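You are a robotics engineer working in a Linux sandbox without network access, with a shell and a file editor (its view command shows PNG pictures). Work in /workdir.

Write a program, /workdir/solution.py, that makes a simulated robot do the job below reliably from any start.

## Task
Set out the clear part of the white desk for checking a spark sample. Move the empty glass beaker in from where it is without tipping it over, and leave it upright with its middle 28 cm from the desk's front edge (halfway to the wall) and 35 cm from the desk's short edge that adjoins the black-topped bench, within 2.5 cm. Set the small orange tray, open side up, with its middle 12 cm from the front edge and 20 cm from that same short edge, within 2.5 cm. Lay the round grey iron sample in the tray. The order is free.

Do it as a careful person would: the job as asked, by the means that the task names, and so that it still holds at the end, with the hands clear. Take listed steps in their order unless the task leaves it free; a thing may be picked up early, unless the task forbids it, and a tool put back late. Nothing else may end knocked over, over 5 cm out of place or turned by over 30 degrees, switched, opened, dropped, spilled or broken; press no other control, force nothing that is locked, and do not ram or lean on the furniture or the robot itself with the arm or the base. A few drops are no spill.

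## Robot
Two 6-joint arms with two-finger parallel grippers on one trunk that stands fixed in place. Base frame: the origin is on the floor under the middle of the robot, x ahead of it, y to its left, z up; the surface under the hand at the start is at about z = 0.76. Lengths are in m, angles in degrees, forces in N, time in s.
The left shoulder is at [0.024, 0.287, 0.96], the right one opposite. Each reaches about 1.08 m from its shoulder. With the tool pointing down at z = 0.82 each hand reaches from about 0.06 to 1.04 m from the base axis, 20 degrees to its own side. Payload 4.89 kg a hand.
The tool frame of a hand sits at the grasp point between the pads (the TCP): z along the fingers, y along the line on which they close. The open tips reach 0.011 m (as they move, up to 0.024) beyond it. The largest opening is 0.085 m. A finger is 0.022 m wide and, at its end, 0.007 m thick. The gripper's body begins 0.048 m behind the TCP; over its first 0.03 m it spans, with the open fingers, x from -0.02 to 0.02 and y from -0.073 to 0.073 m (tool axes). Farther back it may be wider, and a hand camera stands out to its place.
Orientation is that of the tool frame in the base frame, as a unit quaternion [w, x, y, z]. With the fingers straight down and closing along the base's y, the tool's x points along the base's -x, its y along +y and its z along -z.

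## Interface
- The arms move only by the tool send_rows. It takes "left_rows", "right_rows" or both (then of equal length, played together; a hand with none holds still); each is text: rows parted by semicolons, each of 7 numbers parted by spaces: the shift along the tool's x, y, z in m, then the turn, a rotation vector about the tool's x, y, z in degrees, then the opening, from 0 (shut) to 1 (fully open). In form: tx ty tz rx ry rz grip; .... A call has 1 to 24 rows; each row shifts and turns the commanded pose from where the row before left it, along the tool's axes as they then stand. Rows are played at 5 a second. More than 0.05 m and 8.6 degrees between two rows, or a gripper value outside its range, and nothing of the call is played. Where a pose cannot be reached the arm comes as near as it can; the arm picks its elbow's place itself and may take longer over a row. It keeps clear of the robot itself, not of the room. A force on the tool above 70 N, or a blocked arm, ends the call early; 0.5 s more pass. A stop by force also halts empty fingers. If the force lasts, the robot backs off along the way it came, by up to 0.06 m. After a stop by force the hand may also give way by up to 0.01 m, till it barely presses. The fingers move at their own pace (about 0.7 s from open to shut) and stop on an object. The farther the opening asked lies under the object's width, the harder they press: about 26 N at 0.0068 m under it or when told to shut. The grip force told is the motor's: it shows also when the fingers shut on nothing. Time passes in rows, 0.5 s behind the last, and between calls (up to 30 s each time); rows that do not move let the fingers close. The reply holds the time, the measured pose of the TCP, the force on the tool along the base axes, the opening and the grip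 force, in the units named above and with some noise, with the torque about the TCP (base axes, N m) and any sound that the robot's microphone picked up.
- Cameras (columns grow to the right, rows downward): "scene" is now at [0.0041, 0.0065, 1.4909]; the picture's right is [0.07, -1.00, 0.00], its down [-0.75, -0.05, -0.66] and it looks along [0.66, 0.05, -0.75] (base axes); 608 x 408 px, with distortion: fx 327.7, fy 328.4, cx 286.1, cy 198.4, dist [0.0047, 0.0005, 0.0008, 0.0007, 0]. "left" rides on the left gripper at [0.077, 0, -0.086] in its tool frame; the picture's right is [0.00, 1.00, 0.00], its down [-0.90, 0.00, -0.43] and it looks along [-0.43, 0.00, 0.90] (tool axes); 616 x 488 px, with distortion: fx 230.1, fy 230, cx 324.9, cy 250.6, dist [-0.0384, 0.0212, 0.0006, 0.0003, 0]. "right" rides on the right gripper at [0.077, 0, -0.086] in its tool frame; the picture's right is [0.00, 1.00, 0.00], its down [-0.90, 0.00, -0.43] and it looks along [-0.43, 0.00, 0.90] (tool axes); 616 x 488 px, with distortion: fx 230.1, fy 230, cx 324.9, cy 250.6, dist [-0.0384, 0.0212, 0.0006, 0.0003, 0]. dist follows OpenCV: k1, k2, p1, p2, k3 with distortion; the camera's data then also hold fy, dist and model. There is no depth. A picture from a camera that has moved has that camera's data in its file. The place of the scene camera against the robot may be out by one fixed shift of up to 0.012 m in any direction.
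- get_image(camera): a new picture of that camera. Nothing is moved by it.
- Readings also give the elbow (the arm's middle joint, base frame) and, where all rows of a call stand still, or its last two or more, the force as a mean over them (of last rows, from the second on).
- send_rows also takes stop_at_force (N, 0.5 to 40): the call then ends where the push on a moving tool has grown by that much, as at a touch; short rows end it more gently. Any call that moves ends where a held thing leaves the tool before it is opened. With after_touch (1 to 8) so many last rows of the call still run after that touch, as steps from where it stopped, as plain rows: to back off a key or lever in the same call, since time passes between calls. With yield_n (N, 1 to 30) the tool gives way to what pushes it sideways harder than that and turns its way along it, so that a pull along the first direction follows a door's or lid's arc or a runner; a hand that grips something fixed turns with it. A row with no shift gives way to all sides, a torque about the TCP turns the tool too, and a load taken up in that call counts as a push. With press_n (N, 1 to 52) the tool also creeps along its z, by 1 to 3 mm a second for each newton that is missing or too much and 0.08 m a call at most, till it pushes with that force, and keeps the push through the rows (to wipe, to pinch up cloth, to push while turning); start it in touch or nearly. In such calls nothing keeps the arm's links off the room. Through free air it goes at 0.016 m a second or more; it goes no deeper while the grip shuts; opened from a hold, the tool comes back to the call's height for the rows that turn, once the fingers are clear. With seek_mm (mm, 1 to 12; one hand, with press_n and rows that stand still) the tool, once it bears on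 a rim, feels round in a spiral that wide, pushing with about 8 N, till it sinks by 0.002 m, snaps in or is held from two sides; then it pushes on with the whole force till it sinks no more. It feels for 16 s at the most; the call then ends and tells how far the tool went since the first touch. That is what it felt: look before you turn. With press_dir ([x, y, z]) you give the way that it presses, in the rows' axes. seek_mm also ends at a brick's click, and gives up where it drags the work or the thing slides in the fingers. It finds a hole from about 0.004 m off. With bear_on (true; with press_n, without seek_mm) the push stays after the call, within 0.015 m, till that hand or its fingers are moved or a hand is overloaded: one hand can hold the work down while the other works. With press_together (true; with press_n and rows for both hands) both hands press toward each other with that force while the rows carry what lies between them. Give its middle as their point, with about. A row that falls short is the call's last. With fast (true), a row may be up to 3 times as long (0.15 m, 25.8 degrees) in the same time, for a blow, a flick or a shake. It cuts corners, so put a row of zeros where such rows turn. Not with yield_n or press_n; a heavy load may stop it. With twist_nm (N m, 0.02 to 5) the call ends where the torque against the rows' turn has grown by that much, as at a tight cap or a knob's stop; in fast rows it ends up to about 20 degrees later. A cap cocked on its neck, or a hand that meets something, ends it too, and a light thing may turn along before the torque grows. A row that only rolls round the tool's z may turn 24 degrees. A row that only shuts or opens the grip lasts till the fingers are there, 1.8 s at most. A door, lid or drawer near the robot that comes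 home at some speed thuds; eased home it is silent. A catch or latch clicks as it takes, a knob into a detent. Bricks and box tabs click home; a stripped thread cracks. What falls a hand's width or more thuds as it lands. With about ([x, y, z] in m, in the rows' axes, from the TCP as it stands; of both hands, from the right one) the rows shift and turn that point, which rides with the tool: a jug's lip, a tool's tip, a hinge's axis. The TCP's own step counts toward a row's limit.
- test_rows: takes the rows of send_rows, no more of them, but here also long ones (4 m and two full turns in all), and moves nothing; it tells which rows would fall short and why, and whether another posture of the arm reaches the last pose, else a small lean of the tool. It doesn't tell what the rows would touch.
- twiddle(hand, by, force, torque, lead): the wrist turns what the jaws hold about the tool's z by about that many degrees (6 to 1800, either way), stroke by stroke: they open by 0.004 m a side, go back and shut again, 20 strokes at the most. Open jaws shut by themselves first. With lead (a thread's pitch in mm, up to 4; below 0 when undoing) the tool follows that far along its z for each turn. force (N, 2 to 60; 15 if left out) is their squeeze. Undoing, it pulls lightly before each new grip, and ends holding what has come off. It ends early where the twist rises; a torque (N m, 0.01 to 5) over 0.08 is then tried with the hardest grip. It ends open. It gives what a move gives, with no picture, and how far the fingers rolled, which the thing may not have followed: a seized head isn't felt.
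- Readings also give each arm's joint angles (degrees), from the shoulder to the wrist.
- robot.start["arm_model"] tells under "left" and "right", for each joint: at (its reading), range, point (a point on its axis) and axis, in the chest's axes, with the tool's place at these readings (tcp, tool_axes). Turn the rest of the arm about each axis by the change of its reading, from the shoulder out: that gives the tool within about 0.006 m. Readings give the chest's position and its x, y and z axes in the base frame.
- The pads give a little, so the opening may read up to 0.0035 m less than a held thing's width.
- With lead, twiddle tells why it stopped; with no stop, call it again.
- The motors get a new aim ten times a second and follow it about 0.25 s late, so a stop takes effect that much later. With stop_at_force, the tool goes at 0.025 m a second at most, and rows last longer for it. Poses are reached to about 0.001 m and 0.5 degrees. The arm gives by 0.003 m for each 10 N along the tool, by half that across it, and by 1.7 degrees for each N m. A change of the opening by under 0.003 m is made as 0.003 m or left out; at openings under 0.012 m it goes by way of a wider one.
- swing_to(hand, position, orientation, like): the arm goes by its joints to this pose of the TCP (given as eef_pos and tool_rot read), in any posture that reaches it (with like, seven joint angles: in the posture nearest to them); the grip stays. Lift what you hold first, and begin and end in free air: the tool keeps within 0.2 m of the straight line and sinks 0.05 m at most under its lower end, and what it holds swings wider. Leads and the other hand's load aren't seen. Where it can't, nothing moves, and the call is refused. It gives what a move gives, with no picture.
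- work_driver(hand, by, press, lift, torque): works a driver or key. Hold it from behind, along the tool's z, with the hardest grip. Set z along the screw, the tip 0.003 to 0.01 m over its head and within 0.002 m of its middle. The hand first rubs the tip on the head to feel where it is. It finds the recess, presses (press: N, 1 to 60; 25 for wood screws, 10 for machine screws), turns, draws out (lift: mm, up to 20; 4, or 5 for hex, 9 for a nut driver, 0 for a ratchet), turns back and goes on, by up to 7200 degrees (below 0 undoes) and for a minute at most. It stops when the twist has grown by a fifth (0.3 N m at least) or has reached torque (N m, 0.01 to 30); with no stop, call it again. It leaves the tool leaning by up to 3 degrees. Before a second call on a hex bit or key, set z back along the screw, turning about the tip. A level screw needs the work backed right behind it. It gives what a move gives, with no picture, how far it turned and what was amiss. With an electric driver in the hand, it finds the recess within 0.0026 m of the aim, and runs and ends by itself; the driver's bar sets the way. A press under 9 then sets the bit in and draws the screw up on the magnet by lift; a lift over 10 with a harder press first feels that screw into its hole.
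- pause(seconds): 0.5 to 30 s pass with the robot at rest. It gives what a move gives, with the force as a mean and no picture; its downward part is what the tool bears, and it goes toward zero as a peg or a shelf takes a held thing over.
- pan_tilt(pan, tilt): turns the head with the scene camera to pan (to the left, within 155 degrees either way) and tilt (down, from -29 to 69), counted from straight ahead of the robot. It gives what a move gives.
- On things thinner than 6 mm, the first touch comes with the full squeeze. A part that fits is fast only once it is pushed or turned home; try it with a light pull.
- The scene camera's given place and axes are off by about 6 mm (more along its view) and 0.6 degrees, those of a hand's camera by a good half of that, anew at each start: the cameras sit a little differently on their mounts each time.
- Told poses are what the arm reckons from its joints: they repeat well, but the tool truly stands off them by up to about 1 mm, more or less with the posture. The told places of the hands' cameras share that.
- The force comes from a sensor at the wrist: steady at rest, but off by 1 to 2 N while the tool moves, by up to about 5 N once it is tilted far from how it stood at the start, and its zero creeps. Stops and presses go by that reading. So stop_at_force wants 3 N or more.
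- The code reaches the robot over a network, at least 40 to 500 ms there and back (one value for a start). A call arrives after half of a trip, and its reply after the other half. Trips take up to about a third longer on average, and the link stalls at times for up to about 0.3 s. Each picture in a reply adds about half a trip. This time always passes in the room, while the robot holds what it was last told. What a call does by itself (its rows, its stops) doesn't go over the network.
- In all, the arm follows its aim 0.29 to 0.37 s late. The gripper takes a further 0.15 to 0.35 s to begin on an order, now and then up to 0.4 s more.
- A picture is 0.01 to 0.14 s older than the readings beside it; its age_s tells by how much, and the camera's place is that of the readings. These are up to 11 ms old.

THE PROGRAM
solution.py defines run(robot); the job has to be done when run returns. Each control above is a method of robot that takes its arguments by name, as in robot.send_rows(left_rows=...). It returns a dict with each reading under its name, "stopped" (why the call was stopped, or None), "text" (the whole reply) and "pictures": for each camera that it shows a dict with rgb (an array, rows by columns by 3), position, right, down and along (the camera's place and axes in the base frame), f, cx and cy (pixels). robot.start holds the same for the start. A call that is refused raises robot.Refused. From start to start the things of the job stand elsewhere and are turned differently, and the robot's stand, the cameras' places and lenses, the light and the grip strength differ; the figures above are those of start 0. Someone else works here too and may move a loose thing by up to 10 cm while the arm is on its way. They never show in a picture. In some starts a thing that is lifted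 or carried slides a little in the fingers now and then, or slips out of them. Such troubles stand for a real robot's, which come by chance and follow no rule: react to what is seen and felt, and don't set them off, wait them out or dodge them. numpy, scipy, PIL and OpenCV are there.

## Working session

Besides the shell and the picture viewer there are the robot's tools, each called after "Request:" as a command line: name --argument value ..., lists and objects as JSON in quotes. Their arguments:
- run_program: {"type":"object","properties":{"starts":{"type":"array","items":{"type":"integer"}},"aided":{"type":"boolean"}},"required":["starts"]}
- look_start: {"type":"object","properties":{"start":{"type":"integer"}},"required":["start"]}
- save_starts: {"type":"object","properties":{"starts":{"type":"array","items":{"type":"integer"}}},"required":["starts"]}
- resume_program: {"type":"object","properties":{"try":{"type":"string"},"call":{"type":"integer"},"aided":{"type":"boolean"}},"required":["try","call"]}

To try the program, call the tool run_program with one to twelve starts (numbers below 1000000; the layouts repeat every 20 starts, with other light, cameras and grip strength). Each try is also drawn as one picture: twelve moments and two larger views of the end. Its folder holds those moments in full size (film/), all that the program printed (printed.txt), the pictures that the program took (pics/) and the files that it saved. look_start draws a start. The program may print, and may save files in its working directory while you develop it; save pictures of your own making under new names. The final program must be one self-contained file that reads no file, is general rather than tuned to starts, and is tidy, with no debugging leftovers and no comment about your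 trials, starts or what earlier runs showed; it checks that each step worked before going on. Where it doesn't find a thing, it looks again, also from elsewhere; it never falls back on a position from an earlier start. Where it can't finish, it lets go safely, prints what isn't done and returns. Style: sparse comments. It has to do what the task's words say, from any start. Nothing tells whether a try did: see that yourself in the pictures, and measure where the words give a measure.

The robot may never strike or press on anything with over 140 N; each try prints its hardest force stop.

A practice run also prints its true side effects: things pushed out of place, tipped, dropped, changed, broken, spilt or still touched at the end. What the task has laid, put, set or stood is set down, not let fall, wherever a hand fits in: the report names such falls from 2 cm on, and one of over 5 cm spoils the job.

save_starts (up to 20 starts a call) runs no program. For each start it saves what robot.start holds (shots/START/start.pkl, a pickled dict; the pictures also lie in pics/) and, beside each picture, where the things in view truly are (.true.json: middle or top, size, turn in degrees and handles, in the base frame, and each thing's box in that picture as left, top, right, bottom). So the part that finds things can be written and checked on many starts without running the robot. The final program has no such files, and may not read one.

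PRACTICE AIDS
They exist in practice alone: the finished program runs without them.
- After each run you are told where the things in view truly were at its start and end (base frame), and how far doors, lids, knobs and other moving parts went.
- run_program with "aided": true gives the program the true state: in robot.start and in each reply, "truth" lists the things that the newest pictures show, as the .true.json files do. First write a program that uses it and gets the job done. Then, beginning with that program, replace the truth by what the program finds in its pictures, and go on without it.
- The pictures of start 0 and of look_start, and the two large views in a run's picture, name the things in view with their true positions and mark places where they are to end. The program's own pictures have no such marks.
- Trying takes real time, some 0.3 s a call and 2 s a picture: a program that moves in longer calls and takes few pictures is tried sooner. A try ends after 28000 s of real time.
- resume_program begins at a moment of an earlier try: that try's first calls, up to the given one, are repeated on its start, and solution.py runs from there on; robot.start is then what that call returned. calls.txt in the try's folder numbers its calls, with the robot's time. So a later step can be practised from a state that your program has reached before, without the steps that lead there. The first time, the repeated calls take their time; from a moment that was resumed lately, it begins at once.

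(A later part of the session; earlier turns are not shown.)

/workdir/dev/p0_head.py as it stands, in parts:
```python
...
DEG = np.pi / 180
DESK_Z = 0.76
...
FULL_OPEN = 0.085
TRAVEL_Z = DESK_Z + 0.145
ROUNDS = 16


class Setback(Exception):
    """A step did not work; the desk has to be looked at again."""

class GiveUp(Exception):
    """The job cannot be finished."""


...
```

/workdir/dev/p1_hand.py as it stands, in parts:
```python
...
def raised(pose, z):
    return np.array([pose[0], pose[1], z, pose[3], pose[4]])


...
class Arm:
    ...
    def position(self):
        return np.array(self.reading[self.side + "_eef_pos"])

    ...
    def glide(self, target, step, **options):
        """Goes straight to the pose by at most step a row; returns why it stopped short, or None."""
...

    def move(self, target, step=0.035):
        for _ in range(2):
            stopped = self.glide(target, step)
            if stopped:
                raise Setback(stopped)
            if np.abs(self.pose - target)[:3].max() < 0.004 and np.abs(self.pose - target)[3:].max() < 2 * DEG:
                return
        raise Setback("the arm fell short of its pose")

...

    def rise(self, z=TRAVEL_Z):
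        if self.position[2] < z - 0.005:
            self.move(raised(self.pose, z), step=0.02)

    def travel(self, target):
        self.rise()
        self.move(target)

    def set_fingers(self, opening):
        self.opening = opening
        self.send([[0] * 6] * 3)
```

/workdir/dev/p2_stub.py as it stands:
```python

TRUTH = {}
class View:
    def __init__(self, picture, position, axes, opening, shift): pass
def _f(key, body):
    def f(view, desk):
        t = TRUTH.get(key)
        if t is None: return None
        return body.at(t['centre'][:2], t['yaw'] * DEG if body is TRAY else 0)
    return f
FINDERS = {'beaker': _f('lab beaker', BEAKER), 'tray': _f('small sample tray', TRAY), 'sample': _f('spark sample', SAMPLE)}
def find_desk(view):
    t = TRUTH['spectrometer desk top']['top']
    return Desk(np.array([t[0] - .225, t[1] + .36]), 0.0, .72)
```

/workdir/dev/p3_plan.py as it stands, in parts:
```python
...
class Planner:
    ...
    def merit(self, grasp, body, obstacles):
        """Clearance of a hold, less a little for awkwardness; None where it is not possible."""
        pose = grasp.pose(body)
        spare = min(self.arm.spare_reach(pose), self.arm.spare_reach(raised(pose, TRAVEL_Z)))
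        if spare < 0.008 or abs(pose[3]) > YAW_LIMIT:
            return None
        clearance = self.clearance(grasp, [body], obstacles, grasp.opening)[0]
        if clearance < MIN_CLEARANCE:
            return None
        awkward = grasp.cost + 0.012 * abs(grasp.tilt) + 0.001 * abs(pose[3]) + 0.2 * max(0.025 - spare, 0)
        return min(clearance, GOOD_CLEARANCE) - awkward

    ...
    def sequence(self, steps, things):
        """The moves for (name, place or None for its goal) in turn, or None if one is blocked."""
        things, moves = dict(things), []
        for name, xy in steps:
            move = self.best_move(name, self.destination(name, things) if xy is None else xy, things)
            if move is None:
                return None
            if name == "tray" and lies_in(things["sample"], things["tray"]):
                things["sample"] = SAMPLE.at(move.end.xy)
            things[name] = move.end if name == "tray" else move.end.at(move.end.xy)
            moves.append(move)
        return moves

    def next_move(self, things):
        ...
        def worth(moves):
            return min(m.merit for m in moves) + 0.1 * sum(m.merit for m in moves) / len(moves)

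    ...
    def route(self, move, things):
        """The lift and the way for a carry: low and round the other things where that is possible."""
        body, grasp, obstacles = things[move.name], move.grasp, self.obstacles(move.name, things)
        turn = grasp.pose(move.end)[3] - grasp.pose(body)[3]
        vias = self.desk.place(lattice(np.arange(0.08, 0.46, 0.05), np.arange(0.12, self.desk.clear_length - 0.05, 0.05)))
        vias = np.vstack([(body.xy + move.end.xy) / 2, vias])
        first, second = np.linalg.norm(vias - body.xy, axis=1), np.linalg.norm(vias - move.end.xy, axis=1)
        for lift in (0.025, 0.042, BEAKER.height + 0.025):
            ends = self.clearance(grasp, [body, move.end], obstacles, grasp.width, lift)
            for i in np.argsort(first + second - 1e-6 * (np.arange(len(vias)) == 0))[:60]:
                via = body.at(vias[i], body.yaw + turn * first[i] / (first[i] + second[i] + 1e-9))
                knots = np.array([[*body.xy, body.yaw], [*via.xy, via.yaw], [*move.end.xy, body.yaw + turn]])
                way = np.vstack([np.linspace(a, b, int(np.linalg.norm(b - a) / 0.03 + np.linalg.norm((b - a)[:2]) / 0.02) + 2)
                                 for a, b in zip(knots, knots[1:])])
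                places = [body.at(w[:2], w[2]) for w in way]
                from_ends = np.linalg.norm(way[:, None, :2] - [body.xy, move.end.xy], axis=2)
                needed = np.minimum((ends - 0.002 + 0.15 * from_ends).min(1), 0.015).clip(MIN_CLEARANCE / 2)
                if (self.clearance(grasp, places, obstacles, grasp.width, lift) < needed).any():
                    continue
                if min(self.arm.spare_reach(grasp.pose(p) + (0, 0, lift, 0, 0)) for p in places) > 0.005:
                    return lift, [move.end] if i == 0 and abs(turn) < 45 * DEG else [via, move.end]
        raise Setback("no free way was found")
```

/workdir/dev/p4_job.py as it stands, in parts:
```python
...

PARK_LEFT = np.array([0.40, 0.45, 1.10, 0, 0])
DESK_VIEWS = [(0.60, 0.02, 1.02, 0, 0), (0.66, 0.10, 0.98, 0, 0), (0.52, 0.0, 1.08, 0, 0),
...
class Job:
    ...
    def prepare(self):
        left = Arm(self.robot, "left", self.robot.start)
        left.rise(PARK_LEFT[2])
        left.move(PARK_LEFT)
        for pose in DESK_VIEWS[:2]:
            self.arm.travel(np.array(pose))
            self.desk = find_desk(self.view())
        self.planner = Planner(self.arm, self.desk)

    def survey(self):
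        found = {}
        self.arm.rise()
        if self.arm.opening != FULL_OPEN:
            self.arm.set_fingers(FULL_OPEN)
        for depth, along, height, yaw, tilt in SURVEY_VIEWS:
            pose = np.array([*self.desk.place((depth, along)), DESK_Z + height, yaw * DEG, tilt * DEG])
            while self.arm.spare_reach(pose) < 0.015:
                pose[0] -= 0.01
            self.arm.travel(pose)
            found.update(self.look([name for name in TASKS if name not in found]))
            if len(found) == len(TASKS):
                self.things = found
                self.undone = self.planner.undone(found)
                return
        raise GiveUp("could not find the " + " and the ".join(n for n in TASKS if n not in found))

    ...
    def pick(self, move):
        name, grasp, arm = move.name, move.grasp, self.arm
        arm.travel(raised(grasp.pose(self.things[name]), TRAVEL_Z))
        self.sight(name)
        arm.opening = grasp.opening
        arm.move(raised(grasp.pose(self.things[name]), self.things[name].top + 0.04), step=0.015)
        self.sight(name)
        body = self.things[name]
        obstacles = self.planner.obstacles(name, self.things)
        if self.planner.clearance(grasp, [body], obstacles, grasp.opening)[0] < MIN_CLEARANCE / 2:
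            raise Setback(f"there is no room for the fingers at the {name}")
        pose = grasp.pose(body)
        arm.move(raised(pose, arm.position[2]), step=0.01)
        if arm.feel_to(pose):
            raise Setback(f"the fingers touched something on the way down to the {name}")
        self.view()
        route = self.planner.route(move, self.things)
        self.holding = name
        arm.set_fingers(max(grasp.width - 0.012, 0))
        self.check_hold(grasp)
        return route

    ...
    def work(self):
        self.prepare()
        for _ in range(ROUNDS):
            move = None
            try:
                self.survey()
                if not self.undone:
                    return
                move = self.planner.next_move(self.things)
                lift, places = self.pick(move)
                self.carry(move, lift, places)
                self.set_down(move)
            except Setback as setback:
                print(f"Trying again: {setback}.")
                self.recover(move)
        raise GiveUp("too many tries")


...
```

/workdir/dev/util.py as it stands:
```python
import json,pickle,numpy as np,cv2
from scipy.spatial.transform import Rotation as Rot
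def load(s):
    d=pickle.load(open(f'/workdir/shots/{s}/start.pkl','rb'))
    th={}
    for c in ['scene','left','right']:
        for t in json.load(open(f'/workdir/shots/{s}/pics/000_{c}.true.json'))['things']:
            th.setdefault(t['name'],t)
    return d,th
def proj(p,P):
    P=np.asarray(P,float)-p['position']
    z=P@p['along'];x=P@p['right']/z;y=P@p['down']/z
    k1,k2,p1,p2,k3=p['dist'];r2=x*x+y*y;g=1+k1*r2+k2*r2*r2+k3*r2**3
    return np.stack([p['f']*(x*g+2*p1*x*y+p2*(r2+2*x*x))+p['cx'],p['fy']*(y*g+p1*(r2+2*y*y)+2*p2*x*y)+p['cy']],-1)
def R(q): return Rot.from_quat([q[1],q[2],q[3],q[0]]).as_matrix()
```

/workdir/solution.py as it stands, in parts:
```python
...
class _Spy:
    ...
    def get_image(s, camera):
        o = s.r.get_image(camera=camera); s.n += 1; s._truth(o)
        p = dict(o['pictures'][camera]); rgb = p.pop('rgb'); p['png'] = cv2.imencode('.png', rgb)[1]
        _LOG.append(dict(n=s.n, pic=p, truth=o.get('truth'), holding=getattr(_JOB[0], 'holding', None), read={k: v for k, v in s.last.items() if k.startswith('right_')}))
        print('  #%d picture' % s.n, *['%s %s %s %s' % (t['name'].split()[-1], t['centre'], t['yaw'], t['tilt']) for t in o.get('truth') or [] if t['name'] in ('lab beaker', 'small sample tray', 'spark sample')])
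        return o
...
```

Request:
run_program --starts '[0,1,2,3,4,5]' --aided true

```text
start 0: the program ran to its end; ended at 33 s after 22 calls; force stops 0; side effects: none; picture: runs/004_start0/film.png
truly, at the start (base frame, m): lab beaker middle [0.559, -0.265, 0.807], turned -169.0 degrees; spectrometer desk top top [0.72, -0.01, 0.76], turned -90.0 degrees; small sample tray middle [0.866, -0.041, 0.772], turned -90.0 degrees; spark sample middle [0.649, -0.155, 0.769], turned -151.0 degrees; bench cloth middle [0.513, 0.568, 0.901], its own corners [[0.4, 0.657, 0.901], [0.422, 0.461, 0.901], [0.619, 0.482, 0.901], [0.597, 0.678, 0.901]], 100% lying open
truly, at the end (base frame, m): lab beaker middle [0.559, -0.265, 0.807], turned -169.0 degrees; spectrometer desk top top [0.72, -0.01, 0.76], turned -90.0 degrees; small sample tray middle [0.866, -0.041, 0.772], turned -90.0 degrees; spark sample middle [0.649, -0.155, 0.769], turned -151.0 degrees; bench cloth middle [0.513, 0.568, 0.901], its own corners [[0.4, 0.657, 0.901], [0.422, 0.461, 0.901], [0.619, 0.482, 0.901], [0.597, 0.678, 0.901]], 100% lying open; focus knob middle [0.56, 0.71, 0.948], turned to 0.0 degrees (shut 0.0, open 270.0); metallurgical microscope power switch middle [0.485, 0.75, 0.941], turned to -0.0 degrees (shut 0.0, open 24.0)
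truly, parts that move: focus knob turns from 0 (shut) to 270 (open) degrees: 0 at the start, 0 to 0 on the way, 0 at the end; metallurgical microscope power switch turns from 0 (shut) to 24 (open) degrees: -0 at the start, -0 to -0 on the way, -0 at the end
Trying again: stopped in row 7 (right hand): the arm was blocked; the commanded pose is now the measured one.
Trying again: stopped in row 2 (right hand): the arm was blocked; the commanded pose is now the measured one.
Trying again: stopped in row 2 (right hand): the arm was blocked (hand on something outside); the commanded po
Trying again: stopped in row 1 (right hand): the arm was blocked (hand on something outside); the commanded po
Trying again: stopped in row 1 (right hand): the arm was blocked (hand on something outside); the commanded po
Trying again: stopped in row 1 (right hand): the arm was blocked (hand on something outside); the commanded po
Trying again: stopped in row 1 (right hand): the arm was blocked (hand on something outside); the commanded po
Trying again: stopped in row 1 (right hand): the arm was blocked (hand on something outside); the commanded po
Trying again: stopped in row 1 (right hand): the arm was blocked (hand on something outside); the commanded po
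Trying again: stopped in row 1 (right hand): the arm was blocked (hand on something outside); the commanded po
Trying again: stopped in row 1 (right hand): the arm was blocked (hand on something outside); the commanded po
Trying again: stopped in row 1 (right hand): the arm was blocked (hand on something outside); the commanded po
Trying again: stopped in row 1 (right hand): the arm was blocked (hand on something outside); the commanded po
Trying again: stopped in row 1 (right hand): the arm was blocked (hand on something outside); the commanded po
Trying again: stopped in row 1 (right hand): the arm was blocked (hand on something outside); the commanded po
Trying again: stopped in row 1 (right hand): the arm was blocked (hand on something outside); the commanded po
Not finished (too many tries): the beaker is not at its place; the tray is not at its place; the sample is not

start 1: the program ran to its end; ended at 29 s after 22 calls; force stops 0; side effects: redbox door is still touched; picture: runs/004_start1/film.png
truly, at the start (base frame, m): lab beaker middle [0.566, -0.256, 0.807], turned 15.0 degrees; spectrometer desk top top [0.72, -0.01, 0.76], turned -90.0 degrees; small sample tray middle [0.816, -0.131, 0.772], turned -90.0 degrees; spark sample middle [0.53, -0.17, 0.769], turned -176.0 degrees; bench cloth middle [0.513, 0.568, 0.901], its own corners [[0.4, 0.657, 0.901], [0.422, 0.461, 0.901], [0.619, 0.482, 0.901], [0.597, 0.678, 0.901]], 100% lying open; keyboard middle [0.66, -0.59, 0.773], turned -87.0 degrees
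truly, at the end (base frame, m): lab beaker middle [0.566, -0.256, 0.807], turned 15.0 degrees; spectrometer desk top top [0.72, -0.01, 0.76], turned -90.0 degrees; small sample tray middle [0.816, -0.131, 0.772], turned -90.0 degrees; spark sample middle [0.53, -0.17, 0.769], turned -176.0 degrees; bench cloth middle [0.513, 0.568, 0.901], its own corners [[0.4, 0.657, 0.901], [0.422, 0.461, 0.901], [0.619, 0.482, 0.901], [0.597, 0.678, 0.901]], 100% lying open; focus knob middle [0.56, 0.71, 0.948], turned to 0.0 degrees (shut 0.0, open 270.0); metallurgical microscope power switch middle [0.485, 0.75, 0.941], turned to -0.0 degrees (shut 0.0, open 24.0); metallurgical microscope photo button middle [0.485, 0.798, 0.946], slid to -0.0 (shut 0.0, open 0.004); microscope lamp knob middle [0.479, 0.86, 0.94], turned to 0.0 degrees (shut 0.0, open 120.0)
truly, parts that move: focus knob turns from 0 (shut) to 270 (open) degrees: 0 at the start, 0 to 0 on the way, 0 at the end; metallurgical microscope power switch turns from 0 (shut) to 24 (open) degrees: -0 at the start, -0 to -0 on the way, -0 at the end; metallurgical microscope photo button slides from 0 (shut) to 4 (open) mm: -0 at the start, -0 to -0 on the way, -0 at the end; microscope lamp knob turns from 0 (shut) to 120 (open) degrees: 0 at the start, 0 to 0 on the way, 0 at the end
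Trying again: stopped in row 7 (right hand): the arm was blocked; the commanded pose is now the measured one.
Trying again: stopped in row 2 (right hand): the arm was blocked; the commanded pose is now the measured one.
Trying again: stopped in row 2 (right hand): the arm was blocked (hand on something outside); the commanded po
Trying again: stopped in row 1 (right hand): the arm was blocked (hand on something outside); the commanded po
Trying again: stopped in row 1 (right hand): the arm was blocked (hand on something outside); the commanded po
Trying again: stopped in row 1 (right hand): the arm was blocked (hand on something outside); the commanded po
Trying again: stopped in row 1 (right hand): the arm was blocked (hand on something outside); the commanded po
Trying again: stopped in row 1 (right hand): the arm was blocked (hand on something outside); the commanded po
Trying again: stopped in row 1 (right hand): the arm was blocked (hand on something outside); the commanded po
Trying again: stopped in row 1 (right hand): the arm was blocked (hand on something outside); the commanded po
Trying again: stopped in row 1 (right hand): the arm was blocked (hand on something outside); the commanded po
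Trying again: stopped in row 1 (right hand): the arm was blocked (hand on something outside); the commanded po
Trying again: stopped in row 1 (right hand): the arm was blocked (hand on something outside); the commanded po
Trying again: stopped in row 1 (right hand): the arm was blocked (hand on something outside); the commanded po
Trying again: stopped in row 1 (right hand): the arm was blocked; the commanded pose is now the measured one.
Trying again: stopped in row 1 (right hand): the arm was blocked; the commanded pose is now the measured one.
Not finished (too many tries): the beaker is not at its place; the tray is not at its place; the sample is not

start 2: the program ran to its end; ended at 30 s after 22 calls; force stops 0; side effects: none; picture: runs/004_start2/film.png
truly, at the start (base frame, m): lab beaker middle [0.604, -0.313, 0.807], turned -10.0 degrees; spectrometer desk top top [0.77, -0.06, 0.76], turned -90.0 degrees; small sample tray middle [0.862, -0.276, 0.772], turned -90.0 degrees; spark sample middle [0.696, -0.188, 0.769], turned 141.0 degrees; keyboard middle [0.71, -0.64, 0.773], turned -87.0 degrees
truly, at the end (base frame, m): lab beaker middle [0.604, -0.313, 0.807], turned -10.0 degrees; spectrometer desk top top [0.77, -0.06, 0.76], turned -90.0 degrees; small sample tray middle [0.862, -0.276, 0.772], turned -90.0 degrees; spark sample middle [0.696, -0.188, 0.769], turned 141.0 degrees; bench cloth middle [0.563, 0.518, 0.901], its own corners [[0.45, 0.607, 0.901], [0.472, 0.411, 0.901], [0.669, 0.432, 0.901], [0.647, 0.628, 0.901]], 100% lying open; metallurgical microscope power switch middle [0.535, 0.7, 0.941], turned to -0.0 degrees (shut 0.0, open 24.0); focus knob middle [0.61, 0.66, 0.948], turned to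 0.0 degrees (shut 0.0, open 270.0); metallurgical microscope photo button middle [0.535, 0.748, 0.946], slid to -0.0 (shut 0.0, open 0.004); microscope lamp knob middle [0.529, 0.81, 0.94], turned to 0.0 degrees (shut 0.0, open 120.0)
truly, parts that move: metallurgical microscope power switch turns from 0 (shut) to 24 (open) degrees: -0 at the start, -0 to -0 on the way, -0 at the end; focus knob turns from 0 (shut) to 270 (open) degrees: 0 at the start, 0 to 0 on the way, 0 at the end; metallurgical microscope photo button slides from 0 (shut) to 4 (open) mm: -0 at the start, -0 to -0 on the way, -0 at the end; microscope lamp knob turns from 0 (shut) to 120 (open) degrees: 0 at the start, 0 to 0 on the way, 0 at the end
Trying again: stopped in row 8 (right hand): the arm was blocked; the commanded pose is now the measured one.
Trying again: stopped in row 2 (right hand): the arm was blocked (hand on something outside); the commanded po
Trying again: stopped in row 3 (right hand): the arm was blocked (hand on something outside); the commanded po
Trying again: stopped in row 3 (right hand): the arm was blocked; the commanded pose is now the measured one.
Trying again: stopped in row 2 (right hand): the arm was blocked (hand on something outside); the commanded po
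Trying again: stopped in row 2 (right hand): the arm was blocked (hand on something outside); the commanded po
Trying again: stopped in row 2 (right hand): the arm was blocked; the commanded pose is now the measured one.
Trying again: stopped in row 2 (right hand): the arm was blocked; the commanded pose is now the measured one.
Trying again: stopped in row 1 (right hand): the arm was blocked (hand on something outside); the commanded po
Trying again: stopped in row 1 (right hand): the arm was blocked (hand on something outside); the commanded po
Trying again: stopped in row 1 (right hand): the arm was blocked (hand on something outside); the commanded po
Trying again: stopped in row 1 (right hand): the arm was blocked (hand on something outside); the commanded po
Trying again: stopped in row 1 (right hand): the arm was blocked (hand on something outside); the commanded po
Trying again: stopped in row 1 (right hand): the arm was blocked (hand on something outside); the commanded po
Trying again: stopped in row 1 (right hand): the arm was blocked (hand on something outside); the commanded po
Trying again: stopped in row 1 (right hand): the arm was blocked (hand on something outside); the commanded po
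Not finished (too many tries): the beaker is not at its place; the tray is not at its place; the sample is not

start 3: the program ran to its end; ended at 31 s after 22 calls; force stops 2, the hardest at 70 N; side effects: none; picture: runs/004_start3/film.png
truly, at the start (base frame, m): lab beaker middle [0.723, -0.185, 0.807], turned 137.0 degrees; spectrometer desk top top [0.72, -0.01, 0.76], turned -90.0 degrees; small sample tray middle [0.831, -0.19, 0.772], turned -90.0 degrees; spark sample middle [0.605, -0.173, 0.769], turned 176.0 degrees
truly, at the end (base frame, m): lab beaker middle [0.723, -0.185, 0.807], turned 137.0 degrees; spectrometer desk top top [0.72, -0.01, 0.76], turned -90.0 degrees; small sample tray middle [0.831, -0.19, 0.772], turned -90.0 degrees; spark sample middle [0.605, -0.173, 0.769], turned 176.0 degrees; bench cloth middle [0.513, 0.568, 0.901], its own corners [[0.4, 0.657, 0.901], [0.422, 0.461, 0.901], [0.619, 0.482, 0.901], [0.597, 0.678, 0.901]], 100% lying open; focus knob middle [0.56, 0.71, 0.948], turned to 0.0 degrees (shut 0.0, open 270.0); metallurgical microscope power switch middle [0.485, 0.75, 0.941], turned to -0.0 degrees (shut 0.0, open 24.0); metallurgical microscope photo button middle [0.485, 0.798, 0.946], slid to -0.0 (shut 0.0, open 0.004); microscope lamp knob middle [0.479, 0.86, 0.94], turned to 0.0 degrees (shut 0.0, open 120.0)
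truly, parts that move: focus knob turns from 0 (shut) to 270 (open) degrees: 0 at the start, 0 to 0 on the way, 0 at the end; metallurgical microscope power switch turns from 0 (shut) to 24 (open) degrees: -0 at the start, -0 to -0 on the way, -0 at the end; metallurgical microscope photo button slides from 0 (shut) to 4 (open) mm: -0 at the start, -0 to -0 on the way, -0 at the end; microscope lamp knob turns from 0 (shut) to 120 (open) degrees: 0 at the start, 0 to 0 on the way, 0 at the end
Trying again: stopped in row 7 (right hand): the arm was blocked; the commanded pose is now the measured one.
Trying again: stopped in row 2 (right hand): the arm was blocked (hand on something outside); the commanded po
Trying again: stopped in row 2 (right hand): the arm was blocked (hand on something outside); the commanded po
Trying again: stopped in row 2 (right hand): the arm was blocked; the commanded pose is now the measured one.
Trying again: stopped in row 1 (right hand): the arm was blocked (hand on something outside); the commanded po
Trying again: stopped in row 1 (right hand): the arm was blocked (hand on something outside); the commanded po
Trying again: stopped in row 1 (right hand): the arm was blocked (hand on something outside); the commanded po
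Trying again: stopped in row 1 (right hand): the arm was blocked (hand on something outside); the commanded po
Trying again: stopped in row 1 (right hand): the arm was blocked (hand on something outside); the commanded po
Trying again: stopped in row 1 (right hand): the arm was blocked (hand on something outside); the commanded po
Trying again: stopped in row 1 (right hand): the arm was blocked (hand on something outside); the commanded po
Trying again: stopped in row 1 (right hand): the force on the tool passed its limit at 70 N (the readings are 
Trying again: stopped in row 1 (right hand): the arm was blocked (hand on something outside); the commanded po
Trying again: stopped in row 1 (right hand): the arm was blocked (hand on something outside); the commanded po
Trying again: stopped in row 1 (right hand): the force on the tool passed its limit at 70 N (the readings are 
Trying again: stopped in row 1 (right hand): the arm was blocked (hand on something outside); the commanded po
Not finished (too many tries): the beaker is not at its place; the tray is not at its place; the sample is not

start 4: the program ran to its end; ended at 31 s after 22 calls; force stops 0; side effects: none; picture: runs/004_start4/film.png
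truly, at the start (base frame, m): lab beaker middle [0.673, -0.081, 0.807], turned -153.0 degrees; spectrometer desk top top [0.72, -0.01, 0.76], turned -90.0 degrees; small sample tray middle [0.804, -0.197, 0.772], turned -90.0 degrees; spark sample middle [0.531, -0.101, 0.769], turned -106.0 degrees; keyboard middle [0.66, -0.59, 0.773], turned -87.0 degrees; flat monitor middle [0.91, -0.65, 0.92], turned -93.0 degrees; bench cloth middle [0.513, 0.568, 0.901], its own corners [[0.4, 0.657, 0.901], [0.422, 0.461, 0.901], [0.619, 0.482, 0.901], [0.597, 0.678, 0.901]], 100% lying open
truly, at the end (base frame, m): lab beaker middle [0.673, -0.081, 0.807], turned -153.0 degrees; spectrometer desk top top [0.72, -0.01, 0.76], turned -90.0 degrees; small sample tray middle [0.804, -0.197, 0.772], turned -90.0 degrees; spark sample middle [0.531, -0.101, 0.769], turned -106.0 degrees; bench cloth middle [0.513, 0.568, 0.901], its own corners [[0.4, 0.657, 0.901], [0.422, 0.461, 0.901], [0.619, 0.482, 0.901], [0.597, 0.678, 0.901]], 100% lying open
truly, parts that move: focus knob turns from 0 (shut) to 270 (open) degrees: 0 at the start, 0 to 0 on the way, 0 at the end
Trying again: stopped in row 7 (right hand): the arm was blocked; the commanded pose is now the measured one.
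Trying again: stopped in row 2 (right hand): the arm was blocked; the commanded pose is now the measured one.
Trying again: stopped in row 2 (right hand): the arm was blocked; the commanded pose is now the measured one.
Trying again: stopped in row 1 (right hand): the arm was blocked; the commanded pose is now the measured one.
Trying again: stopped in row 1 (right hand): the arm was blocked; the commanded pose is now the measured one.
Trying again: stopped in row 1 (right hand): the arm was blocked (hand on something outside); the commanded po
Trying again: stopped in row 1 (right hand): the arm was blocked (hand on something outside); the commanded po
Trying again: stopped in row 1 (right hand): the arm was blocked (hand on something outside); the commanded po
Trying again: stopped in row 1 (right hand): the arm was blocked (hand on something outside); the commanded po
Trying again: stopped in row 1 (right hand): the arm was blocked (hand on something outside); the commanded po
Trying again: stopped in row 1 (right hand): the arm was blocked (hand on something outside); the commanded po
Trying again: stopped in row 1 (right hand): the arm was blocked (hand on something outside); the commanded po
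Trying again: stopped in row 1 (right hand): the arm was blocked (hand on something outside); the commanded po
Trying again: stopped in row 1 (right hand): the arm was blocked (hand on something outside); the commanded po
Trying again: stopped in row 1 (right hand): the arm was blocked (hand on something outside); the commanded po
Trying again: stopped in row 1 (right hand): the arm was blocked (hand on something outside); the commanded po
Not finished (too many tries): the beaker is not at its place; the tray is not at its place; the sample is not

start 5: the program ran to its end; ended at 34 s after 22 calls; force stops 0; side effects: none; picture: runs/004_start5/film.png
truly, at the start (base frame, m): lab beaker middle [0.693, -0.257, 0.807], turned 97.0 degrees; spectrometer desk top top [0.72, -0.01, 0.76], turned -90.0 degrees; small sample tray middle [0.881, -0.009, 0.772], turned -90.0 degrees; spark sample middle [0.649, -0.153, 0.769], turned 100.0 degrees; bench cloth middle [0.513, 0.568, 0.901], its own corners [[0.4, 0.657, 0.901], [0.422, 0.461, 0.901], [0.619, 0.482, 0.901], [0.597, 0.678, 0.901]], 100% lying open
truly, at the end (base frame, m): lab beaker middle [0.693, -0.257, 0.807], turned 97.0 degrees; spectrometer desk top top [0.72, -0.01, 0.76], turned -90.0 degrees; small sample tray middle [0.881, -0.009, 0.772], turned -90.0 degrees; spark sample middle [0.649, -0.153, 0.769], turned 100.0 degrees; bench cloth middle [0.513, 0.568, 0.901], its own corners [[0.4, 0.657, 0.901], [0.422, 0.461, 0.901], [0.619, 0.482, 0.901], [0.597, 0.678, 0.901]], 100% lying open; focus knob middle [0.56, 0.71, 0.948], turned to 0.0 degrees (shut 0.0, open 270.0)
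truly, parts that move: focus knob turns from 0 (shut) to 270 (open) degrees: 0 at the start, 0 to 0 on the way, 0 at the end
Trying again: stopped in row 7 (right hand): the arm was blocked; the commanded pose is now the measured one.
Trying again: stopped in row 2 (right hand): the arm was blocked; the commanded pose is now the measured one.
Trying again: stopped in row 2 (right hand): the arm was blocked (hand on something outside); the commanded po
Trying again: stopped in row 1 (right hand): the arm was blocked; the commanded pose is now the measured one.
Trying again: stopped in row 1 (right hand): the arm was blocked (hand on something outside); the commanded po
Trying again: stopped in row 1 (right hand): the arm was blocked (hand on something outside); the commanded po
Trying again: stopped in row 1 (right hand): the arm was blocked (hand on something outside); the commanded po
Trying again: stopped in row 1 (right hand): the arm was blocked (hand on something outside); the commanded po
Trying again: stopped in row 1 (right hand): the arm was blocked (hand on something outside); the commanded po
Trying again: stopped in row 1 (right hand): the arm was blocked (hand on something outside); the commanded po
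Trying again: stopped in row 1 (right hand): the arm was blocked; the commanded pose is now the measured one.
Trying again: stopped in row 1 (right hand): the arm was blocked (hand on something outside); the commanded po
Trying again: stopped in row 1 (right hand): the arm was blocked (hand on something outside); the commanded po
Trying again: stopped in row 1 (right hand): the arm was blocked; the commanded pose is now the measured one.
Trying again: stopped in row 1 (right hand): the arm was blocked (hand on something outside); the commanded po
Trying again: stopped in row 1 (right hand): the arm was blocked (hand on something outside); the commanded po
Not finished (too many tries): the beaker is not at its place; the tray is not at its place; the sample is not
```

```bash
cd /workdir; head -9 runs/004_start1/trace.txt | cut -c1-200; head -9 runs/004_start2/trace.txt | cut -c1-200; ls runs/004_start1/film; python3 -c "
from PIL import Image
import glob
a=Image.open(sorted(glob.glob('runs/004_start1/film/*'))[-1]);b=Image.open(sorted(glob.glob('runs/004_start4/film/*'))[-1])
M=Image.new('RGB',(a.width+b.width,a.height));M.paste(a,(0,0));M.paste(b,(a.width,0));M.save('/tmp/z.png')"
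```

```text
  #1 t=2.1 l 7  [0.5292, 0.1853, 1.0999] w 0.0851 0.0 [-0.4, -0.3, -0.6] 
  #2 t=4.6 l 9  [0.4003, 0.4498, 1.0993] w 0.0851 0.1 [0.1, -0.7, -0.3] 
  #3 t=7.2 r 9  [0.5995, 0.0202, 1.0187] w 0.0851 0.0 [-0.3, -0.4, 0.0] 
  #4 picture beaker [0.566, -0.256, 0.807] 15.0 0 tray [0.816, -0.131, 0.772] -90.0 0 sample [0.53, -0.17, 0.769] -176.0 0
  #5 t=8.8 r 4  [0.6596, 0.1005, 0.9811] w 0.0851 0.2 [-0.6, -0.3, 0.3] 
  #6 picture beaker [0.566, -0.256, 0.807] 15.0 0 tray [0.816, -0.131, 0.772] -90.0 0 sample [0.53, -0.17, 0.769] -176.0 0
  #7 t=10.9 r 7  [0.6917, -0.0466, 1.0118] w 0.0851 0.0 [0.2, -0.1, 0.1] stopped in row 7 (right hand): the arm was blocked; the commanded pose is now the measured one
Trying again: stopped in row 7 (right hand): the arm was blocked; the commanded pose is now the measured one.
  #8 t=11.9 r 2  [0.6936, -0.0614, 1.0117] w 0.0851 0.0 [-0.3, -0.2, 0.4] stopped in row 2 (right hand): the arm was blocked; the commanded pose is now the measured one
  #1 t=1.1 l 2  [0.5542, 0.0815, 1.1001] w 0.0851 0.0 [-0.1, -0.1, -0.3] 
  #2 t=4.3 l 12  [0.3991, 0.4497, 1.0999] w 0.0851 0.0 [-0.2, 0.1, -0.1] 
  #3 t=7.4 r 12  [0.5998, 0.02, 1.0197] w 0.0851 0.0 [-0.1, -0.1, 0.2] 
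  #4 picture beaker [0.604, -0.313, 0.807] -10.0 0 tray [0.862, -0.276, 0.772] -90.0 0 sample [0.696, -0.188, 0.769] 141.0 0
  #5 t=9.2 r 4  [0.6604, 0.1002, 0.9809] w 0.0851 0.2 [-0.1, -0.3, 0.8] 
  #6 picture beaker [0.604, -0.313, 0.807] -10.0 0 tray [0.862, -0.276, 0.772] -90.0 0 sample [0.696, -0.188, 0.769] 141.0 0
  #7 t=11.4 r 8  [0.7217, -0.0669, 1.0101] w 0.0851 0.0 [-0.2, -0.1, 0.2] stopped in row 8 (right hand): the arm was blocked; the commanded pose is now the measured one
Trying again: stopped in row 8 (right hand): the arm was blocked; the commanded pose is now the measured one.
  #8 t=12.4 r 3  [0.7232, -0.0737, 1.0102] w 0.0851 0.0 [-0.2, -0.4, 0.0] stopped in row 2 (right hand): the arm was blocked (hand on something outside); the commanded pose is now the measured one
00_0s.png
01_7s.png
02_7s.png
03_13s.png
04_13s.png
05_18s.png
06_18s.png
07_24s.png
08_24s.png
09_29s.png
10_29s.png
11_29s.png
```

View /tmp/z.png

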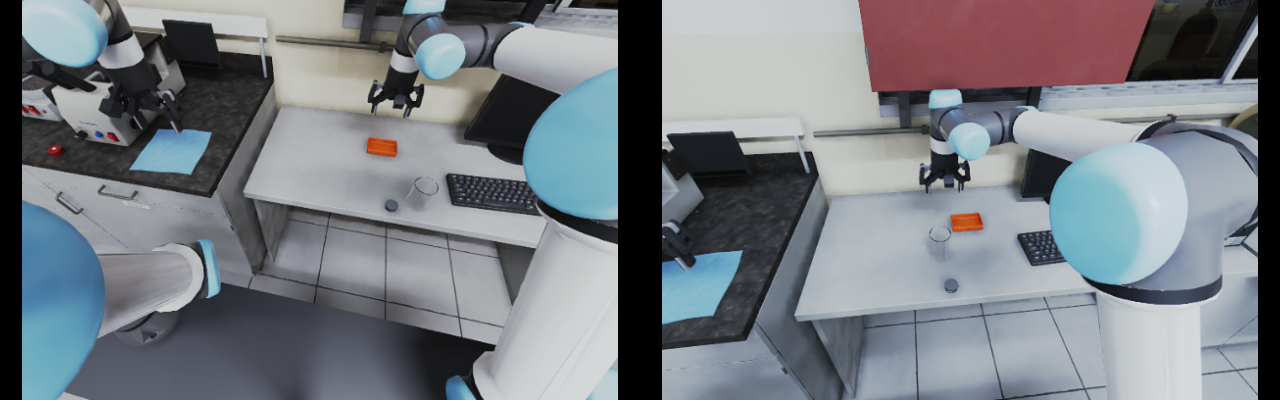

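```bash
cd /workdir; cat dev/p0_head.py dev/p1_hand.py > solution.py; cat >> solution.py <<'E'
import pickle
def run(robot):
    log=[]
    L=Arm(robot,'left',robot.start);L.rise(1.1);L.move(np.array([.40,.45,1.1,0,0]))
    A=Arm(robot,'right',robot.start)
    for p in [(.55,-.3,1.0,0,80*DEG),(.55,.05,1.0,0,80*DEG)]:
        A.move(np.array(p));log.append(robot.get_image(camera='right')['pictures']['right'])
    A.move(np.array([.45,-.45,1.0,0,0]))
    robot.pan_tilt(pan=-12,tilt=25);log.append(robot.get_image(camera='scene')['pictures']['scene'])
    pickle.dump(log,open('log.pkl','wb'))
E
```

```text
(no output)
```

Request:
run_program --starts '[0]' --aided true

```text
start 0: the program ran to its end; ended at 18 s after 9 calls; force stops 0; side effects: none; picture: runs/005_start0/film.png
truly, at the start (base frame, m): lab beaker middle [0.559, -0.265, 0.807], turned -169.0 degrees; spectrometer desk top top [0.72, -0.01, 0.76], turned -90.0 degrees; small sample tray middle [0.866, -0.041, 0.772], turned -90.0 degrees; spark sample middle [0.649, -0.155, 0.769], turned -151.0 degrees; bench cloth middle [0.513, 0.568, 0.901], its own corners [[0.4, 0.657, 0.901], [0.422, 0.461, 0.901], [0.619, 0.482, 0.901], [0.597, 0.678, 0.901]], 100% lying open
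truly, at the end (base frame, m): lab beaker middle [0.559, -0.265, 0.807], turned -169.0 degrees; spectrometer desk top top [0.72, -0.01, 0.76], turned -90.0 degrees; small sample tray middle [0.866, -0.041, 0.772], turned -90.0 degrees; spark sample middle [0.649, -0.155, 0.769], turned -151.0 degrees; bench cloth middle [0.513, 0.568, 0.901], its own corners [[0.4, 0.657, 0.901], [0.422, 0.461, 0.901], [0.619, 0.482, 0.901], [0.597, 0.678, 0.901]], 100% lying open; keyboard middle [0.66, -0.59, 0.773], turned -87.0 degrees
truly, parts that move: focus knob turns from 0 (shut) to 270 (open) degrees: 0 at the start, 0 to 0 on the way, 0 at the end; metallurgical microscope power switch turns from 0 (shut) to 24 (open) degrees: -0 at the start, -0 to -0 on the way, -0 at the end
```

```bash
cd /workdir; python3 -c "
import pickle,cv2,numpy as np,glob
log=pickle.load(open(sorted(glob.glob('runs/*/log.pkl'))[-1],'rb'))
ims=[np.pad(p['rgb'],((0,488-p['rgb'].shape[0]),(0,616-p['rgb'].shape[1]),(0,0))) for p in log]
M=np.hstack(ims);M=(255*(M/255.)**.7).astype(np.uint8)
cv2.imwrite('/tmp/z.png',M[...,::-1])"
```

```text
(no output)
```

View /tmp/z.png

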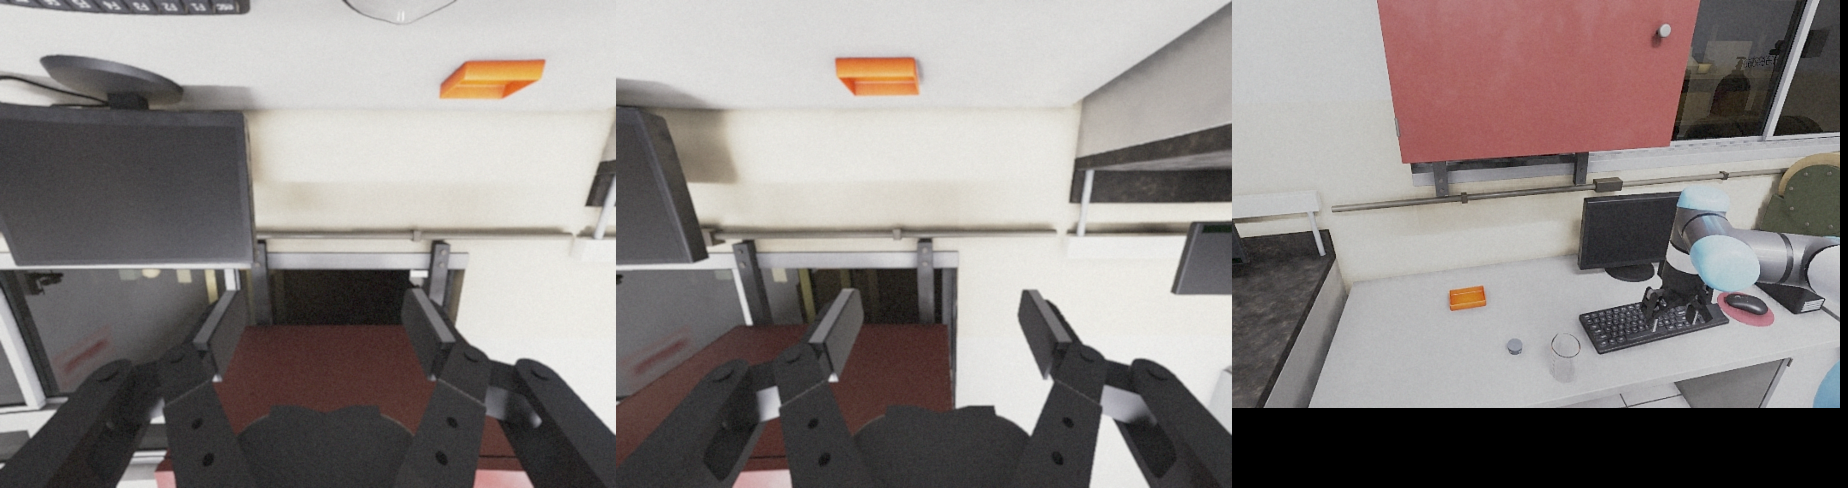

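```bash
cd /workdir/dev; python3 - <<'E'
from util import *
from scipy.optimize import least_squares
log=pickle.load(open('../runs/005_start0/log.pkl','rb'))
def tri(obs):
    r=least_squares(lambda P:np.concatenate([proj(log[i],P)-uv for i,uv in obs]),[.8,-.2,1.2]);return r.x.round(3),r.fun.round(1)
print('cab front right',tri([(0,(158,472)),(2,(436,146))]))
print('monitor top',tri([(0,(250,263)),(1,(76,262)),(2,(353,197))]))
print('monitor bottom',tri([(0,(243,113)),(1,(47,112)),(2,(346,270))]))
print('pipe clip',tri([(0,(416,235)),(1,(281,234)),(2,(232,198))]))
E
```

```text
cab front right (array([ 0.673, -0.525,  1.316]), array([ 1.6, -0.1,  3.2,  1. ]))
monitor top (array([ 0.883, -0.445,  1.084]), array([ 1.1, -0.2,  3. ,  1.5,  7.4,  4.6]))
monitor bottom (array([ 0.913, -0.444,  0.808]), array([ 2.2, -0.2, -0.4, -0.8,  3.3, -2.6]))
pipe clip (array([ 1.04 , -0.06 ,  1.059]), array([-0.2,  0.4,  2.1,  0.1,  2.5,  0.7]))
```

```bash
cd /workdir/dev; python3 - <<'E'
import re
s=open('p0_head.py').read()
s=s.replace('''TRAVEL_Z = DESK_Z + 0.145
''','''TRAVEL_Z = DESK_Z + 0.145
LOOK_Z = DESK_Z + 0.205  # any higher, and the wrist comes near the wall cabinet
''')
s=s.replace('''class GiveUp(Exception):''','''class Blocked(Setback):
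    """The arm met something where free air was expected."""


class GiveUp(Exception):''')
open('p0_head.py','w').write(s)

s=open('p1_hand.py').read()
a=s.index('    def move(self');b=s.index('    def rise(')
s=s[:a]+'''    def go(self, target, step, **options):
        start = self.pose
        stopped = self.glide(target, step, **options)
        if stopped and ("blocked" in stopped or "limit" in stopped):
            back = start - self.pose
            self.glide(self.pose + back * min(1, 0.03 / (np.linalg.norm(back[:3]) + 1e-6)), 0.01)
            raise Blocked(stopped)
        if stopped and "as was asked" not in stopped:
            raise Setback(stopped)
        return bool(stopped)

    def move(self, target, step=0.035):
        for _ in range(2):
            self.go(target, step)
            miss = np.abs(self.pose - target)
            if miss[:3].max() < 0.004 and miss[3:].max() < 2 * DEG:
                return
        raise Setback("the arm fell short of its pose")

    def feel_to(self, target, step=0.005):
        """Goes slowly and returns whether something was touched on the way."""
        return self.go(target, step, stop_at_force=4)

'''+s[b:]
s=s.replace('''        self.rise()
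        self.move(target)
''','''        self.rise()
        if self.position[2] > LOOK_Z + 0.005:
            self.move(raised(self.pose, LOOK_Z))
        self.move(target)
''')
open('p1_hand.py','w').write(s)

s=open('p3_plan.py').read()
s=s.replace('[:60]:',':')
s=s.replace('''            if move is None:
                return None
''','''            route = move and self.route(move, things)
            if not route:
                return None
            move.merit -= 0.1 * route[0]
''')
s=s.replace('''        raise Setback("no free way was found")
''','''        return None
''')
s=s.replace("return min(m.merit for m in moves) + 0.1 * sum(m.merit for m in moves) / len(moves)","return min(m.merit for m in moves) + sum(m.merit for m in moves)")
open('p3_plan.py','w').write(s)

s=open('p4_job.py').read()
a=s.index('PARK_LEFT');b=s.index('TASKS =')
s=s[:a]+'''PARK_LEFT = np.array([0.38, 0.44, 1.08, 0, 0])
DESK_VIEWS = [(0.57, 0.02), (0.60, 0.14), (0.50, 0.10), (0.68, 0.12), (0.56, 0.22)]
SURVEY_VIEWS = [(0.15, 0.43, 0, 12), (0.31, 0.45, 0, 15), (0.13, 0.60, 0, 5), (0.14, 0.24, 0, 5),
                (0.33, 0.28, 15, 25), (0.30, 0.58, 0, 15), (0.20, 0.50, -70, 0), (0.20, 0.36, 70, 0)]
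'''+s[b:]
s=s.replace('''        left.rise(PARK_LEFT[2])
''','''        left.move(raised(PARK_LEFT, max(left.position[2], DESK_Z + 0.23)))
''')
s=s.replace('''        for pose in DESK_VIEWS[:2]:
            self.arm.travel(np.array(pose))''','''        for xy in DESK_VIEWS[:2]:
            self.arm.travel(np.array([*xy, LOOK_Z, 0, 0]))''')
s=s.replace('for depth, along, height, yaw, tilt in SURVEY','for depth, along, yaw, tilt in SURVEY').replace('DESK_Z + height, yaw * DEG','LOOK_Z, yaw * DEG')
s=s.replace('''        route = self.planner.route(move, self.things)
''','''        route = self.planner.route(move, self.things)
        if route is None:
            raise Setback(f"there is no free way for the {name}")
''')
s=s.replace('''                print(f"Trying again: {setback}.")
''','''                print(f"Trying again: {setback}.")
                if isinstance(setback, Blocked):
                    raise
''')
s=s.replace('ROUNDS):','8):')
open('p4_job.py','w').write(s)
E
cat p0_head.py p1_hand.py p2_stub.py p3_plan.py p4_job.py hook.py > ../solution.py; python3 t_plan.py | cut -c1-170 | awk 'NR>2' | head -20
```

```text
0 tray y-90>-90 t0 w75 m19 L25 n1 | beaker y0>0 t0 w71 m23 L25 n2 | sample y0>0 t0 w42 m8 L42 n1 9.7s
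1 beaker y0>0 t0 w71 m23 L25 n2 | tray y90>90 t0 w75 m21 L25 n2 | sample y0>0 t0 w42 m8 L42 n1 8.1s
2 tray y-90>-90 t0 w75 m21 L25 n1 | beaker y0>0 t0 w71 m23 L25 n2 | sample y0>0 t0 w42 m8 L42 n1 8.9s
3 beaker y0>0 t0 w71 m23 L25 n1 | tray y-90>-90 t0 w75 m21 L25 n2 | sample y0>0 t0 w42 m8 L42 n1 7.7s
4 beaker y0>0 t0 w71 m23 L25 n1 | tray y-90>-90 t0 w75 m21 L25 n2 | sample y0>0 t0 w42 m8 L42 n1 7.5s
5 tray y-90>-90 t-12 w75 m16 L25 n1 | beaker y0>0 t0 w71 m23 L25 n1 | sample y0>0 t0 w42 m8 L42 n1 8.8s
6 tray y-90>-90 t0 w75 m21 L25 n2 | sample y0>0 t0 w42 m8 L42 n1 | beaker y0>0 t0 w71 m23 L25 n1 6.9s
7 beaker y0>0 t0 w71 m23 L25 n1 | tray y-90>-90 t0 w75 m18 L42 n2 | sample y0>0 t0 w42 m8 L42 n1 10.8s
8 tray y-90>-90 t0 w75 m19 L25 n1 | beaker y0>0 t0 w71 m23 L25 n1 | sample y0>0 t0 w42 m8 L42 n1 8.4s
9 beaker y0>0 t0 w71 m23 L25 n1 | tray y-90>-90 t0 w75 m21 L25 n2 | sample y0>0 t0 w42 m8 L42 n1 6.7s
10 beaker y0>0 t0 w71 m23 L25 n1 | tray y-90>-90 t0 w75 m21 L25 n2 | sample y0>0 t0 w42 m8 L42 n1 6.9s
11 beaker y0>0 t0 w71 m23 L25 n1 | tray y-90>-90 t0 w75 m21 L25 n1 | sample y0>0 t0 w42 m8 L42 n1 6.3s
12 tray y-90>-90 t0 w75 m21 L25 n2 | beaker y0>0 t0 w71 m23 L25 n1 | sample y0>0 t0 w42 m8 L42 n1 7.4s
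13 tray y-90>-90 t0 w75 m21 L25 n1 | beaker y0>0 t0 w71 m23 L25 n1 | sample y0>0 t0 w42 m8 L42 n1 7.3s
14 tray y-90>-90 t0 w75 m21 L25 n2 | sample y0>0 t0 w42 m8 L42 n1 | beaker y0>0 t0 w71 m23 L25 n1 6.3s
15 beaker y0>0 t0 w71 m23 L25 n2 | tray y-90>-90 t0 w75 m19 L42 n1 | sample y0>0 t0 w42 m8 L42 n1 8.6s
16 tray y-90>-90 t0 w75 m21 L25 n2 | beaker y0>0 t0 w71 m23 L25 n1 | sample y0>0 t0 w42 m8 L42 n1 7.4s
17 tray y-90>-90 t0 w75 m21 L25 n2 | beaker y0>0 t0 w71 m23 L25 n1 | sample y0>0 t0 w42 m8 L42 n1 7.2s
18 beaker y0>0 t0 w71 m23 L25 n1 | tray y-90>-90 t0 w75 m19 L42 n1 | sample y0>0 t0 w42 m8 L42 n1 9.1s
19 tray y-90>-90 t0 w75 m21 L25 n1 | beaker y0>0 t0 w71 m23 L25 n1 | sample y0>0 t0 w42 m8 L42 n1 7.3s
```

Request:
run_program --starts '[0,1]' --aided true

```text
start 0: the program ran to its end; ended at 173 s after 86 calls; force stops 0; side effects: none; picture: runs/006_start0/film.png
truly, at the start (base frame, m): lab beaker middle [0.559, -0.265, 0.807], turned -169.0 degrees; spectrometer desk top top [0.72, -0.01, 0.76], turned -90.0 degrees; small sample tray middle [0.866, -0.041, 0.772], turned -90.0 degrees; spark sample middle [0.649, -0.155, 0.769], turned -151.0 degrees; bench cloth middle [0.513, 0.568, 0.901], its own corners [[0.4, 0.657, 0.901], [0.422, 0.461, 0.901], [0.619, 0.482, 0.901], [0.597, 0.678, 0.901]], 100% lying open
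truly, at the end (base frame, m): lab beaker middle [0.775, 0.001, 0.807], turned -168.0 degrees; spectrometer desk top top [0.72, -0.01, 0.76], turned -90.0 degrees; small sample tray middle [0.615, 0.15, 0.772], turned -90.0 degrees; spark sample middle [0.616, 0.15, 0.773], turned -145.0 degrees; bench cloth middle [0.513, 0.568, 0.901], its own corners [[0.4, 0.657, 0.901], [0.422, 0.461, 0.901], [0.619, 0.482, 0.901], [0.597, 0.678, 0.901]], 100% lying open; metallurgical microscope power switch middle [0.485, 0.75, 0.941], turned to -0.0 degrees (shut 0.0, open 24.0)
truly, parts that move: focus knob turns from 0 (shut) to 270 (open) degrees: 0 at the start, 0 to 0 on the way, 0 at the end; metallurgical microscope power switch turns from 0 (shut) to 24 (open) degrees: -0 at the start, -0 to -0 on the way, -0 at the end
Trying again: stopped in row 4 (right hand): the held thing left the tool; the commanded pose is now the measu
Trying again: stopped in row 6 (right hand): the held thing left the tool; the commanded pose is now the measu
Done: beaker and tray stand at their places and the sample lies in the tray.

start 1: the program ran to its end; ended at 121 s after 67 calls; force stops 0; side effects: none; picture: runs/006_start1/film.png
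truly, at the start (base frame, m): lab beaker middle [0.566, -0.256, 0.807], turned 15.0 degrees; spectrometer desk top top [0.72, -0.01, 0.76], turned -90.0 degrees; small sample tray middle [0.816, -0.131, 0.772], turned -90.0 degrees; spark sample middle [0.53, -0.17, 0.769], turned -176.0 degrees; bench cloth middle [0.513, 0.568, 0.901], its own corners [[0.4, 0.657, 0.901], [0.422, 0.461, 0.901], [0.619, 0.482, 0.901], [0.597, 0.678, 0.901]], 100% lying open; keyboard middle [0.66, -0.59, 0.773], turned -87.0 degrees
truly, at the end (base frame, m): lab beaker middle [0.774, -0.001, 0.807], turned 15.0 degrees; spectrometer desk top top [0.72, -0.01, 0.76], turned -90.0 degrees; small sample tray middle [0.615, 0.15, 0.772], turned -89.0 degrees; spark sample middle [0.616, 0.149, 0.773], turned -175.0 degrees; bench cloth middle [0.513, 0.568, 0.901], its own corners [[0.4, 0.657, 0.901], [0.422, 0.461, 0.901], [0.619, 0.482, 0.901], [0.597, 0.678, 0.901]], 100% lying open; metallurgical microscope power switch middle [0.485, 0.75, 0.941], turned to -0.0 degrees (shut 0.0, open 24.0); metallurgical microscope photo button middle [0.485, 0.798, 0.946], slid to -0.0 (shut 0.0, open 0.004)
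truly, parts that move: focus knob turns from 0 (shut) to 270 (open) degrees: 0 at the start, 0 to 0 on the way, 0 at the end; metallurgical microscope power switch turns from 0 (shut) to 24 (open) degrees: -0 at the start, -0 to -0 on the way, -0 at the end; metallurgical microscope photo button slides from 0 (shut) to 4 (open) mm: -0 at the start, -0 to -0 on the way, -0 at the end
Trying again: the tray is not where it was.
Done: beaker and tray stand at their places and the sample lies in the tray.
```

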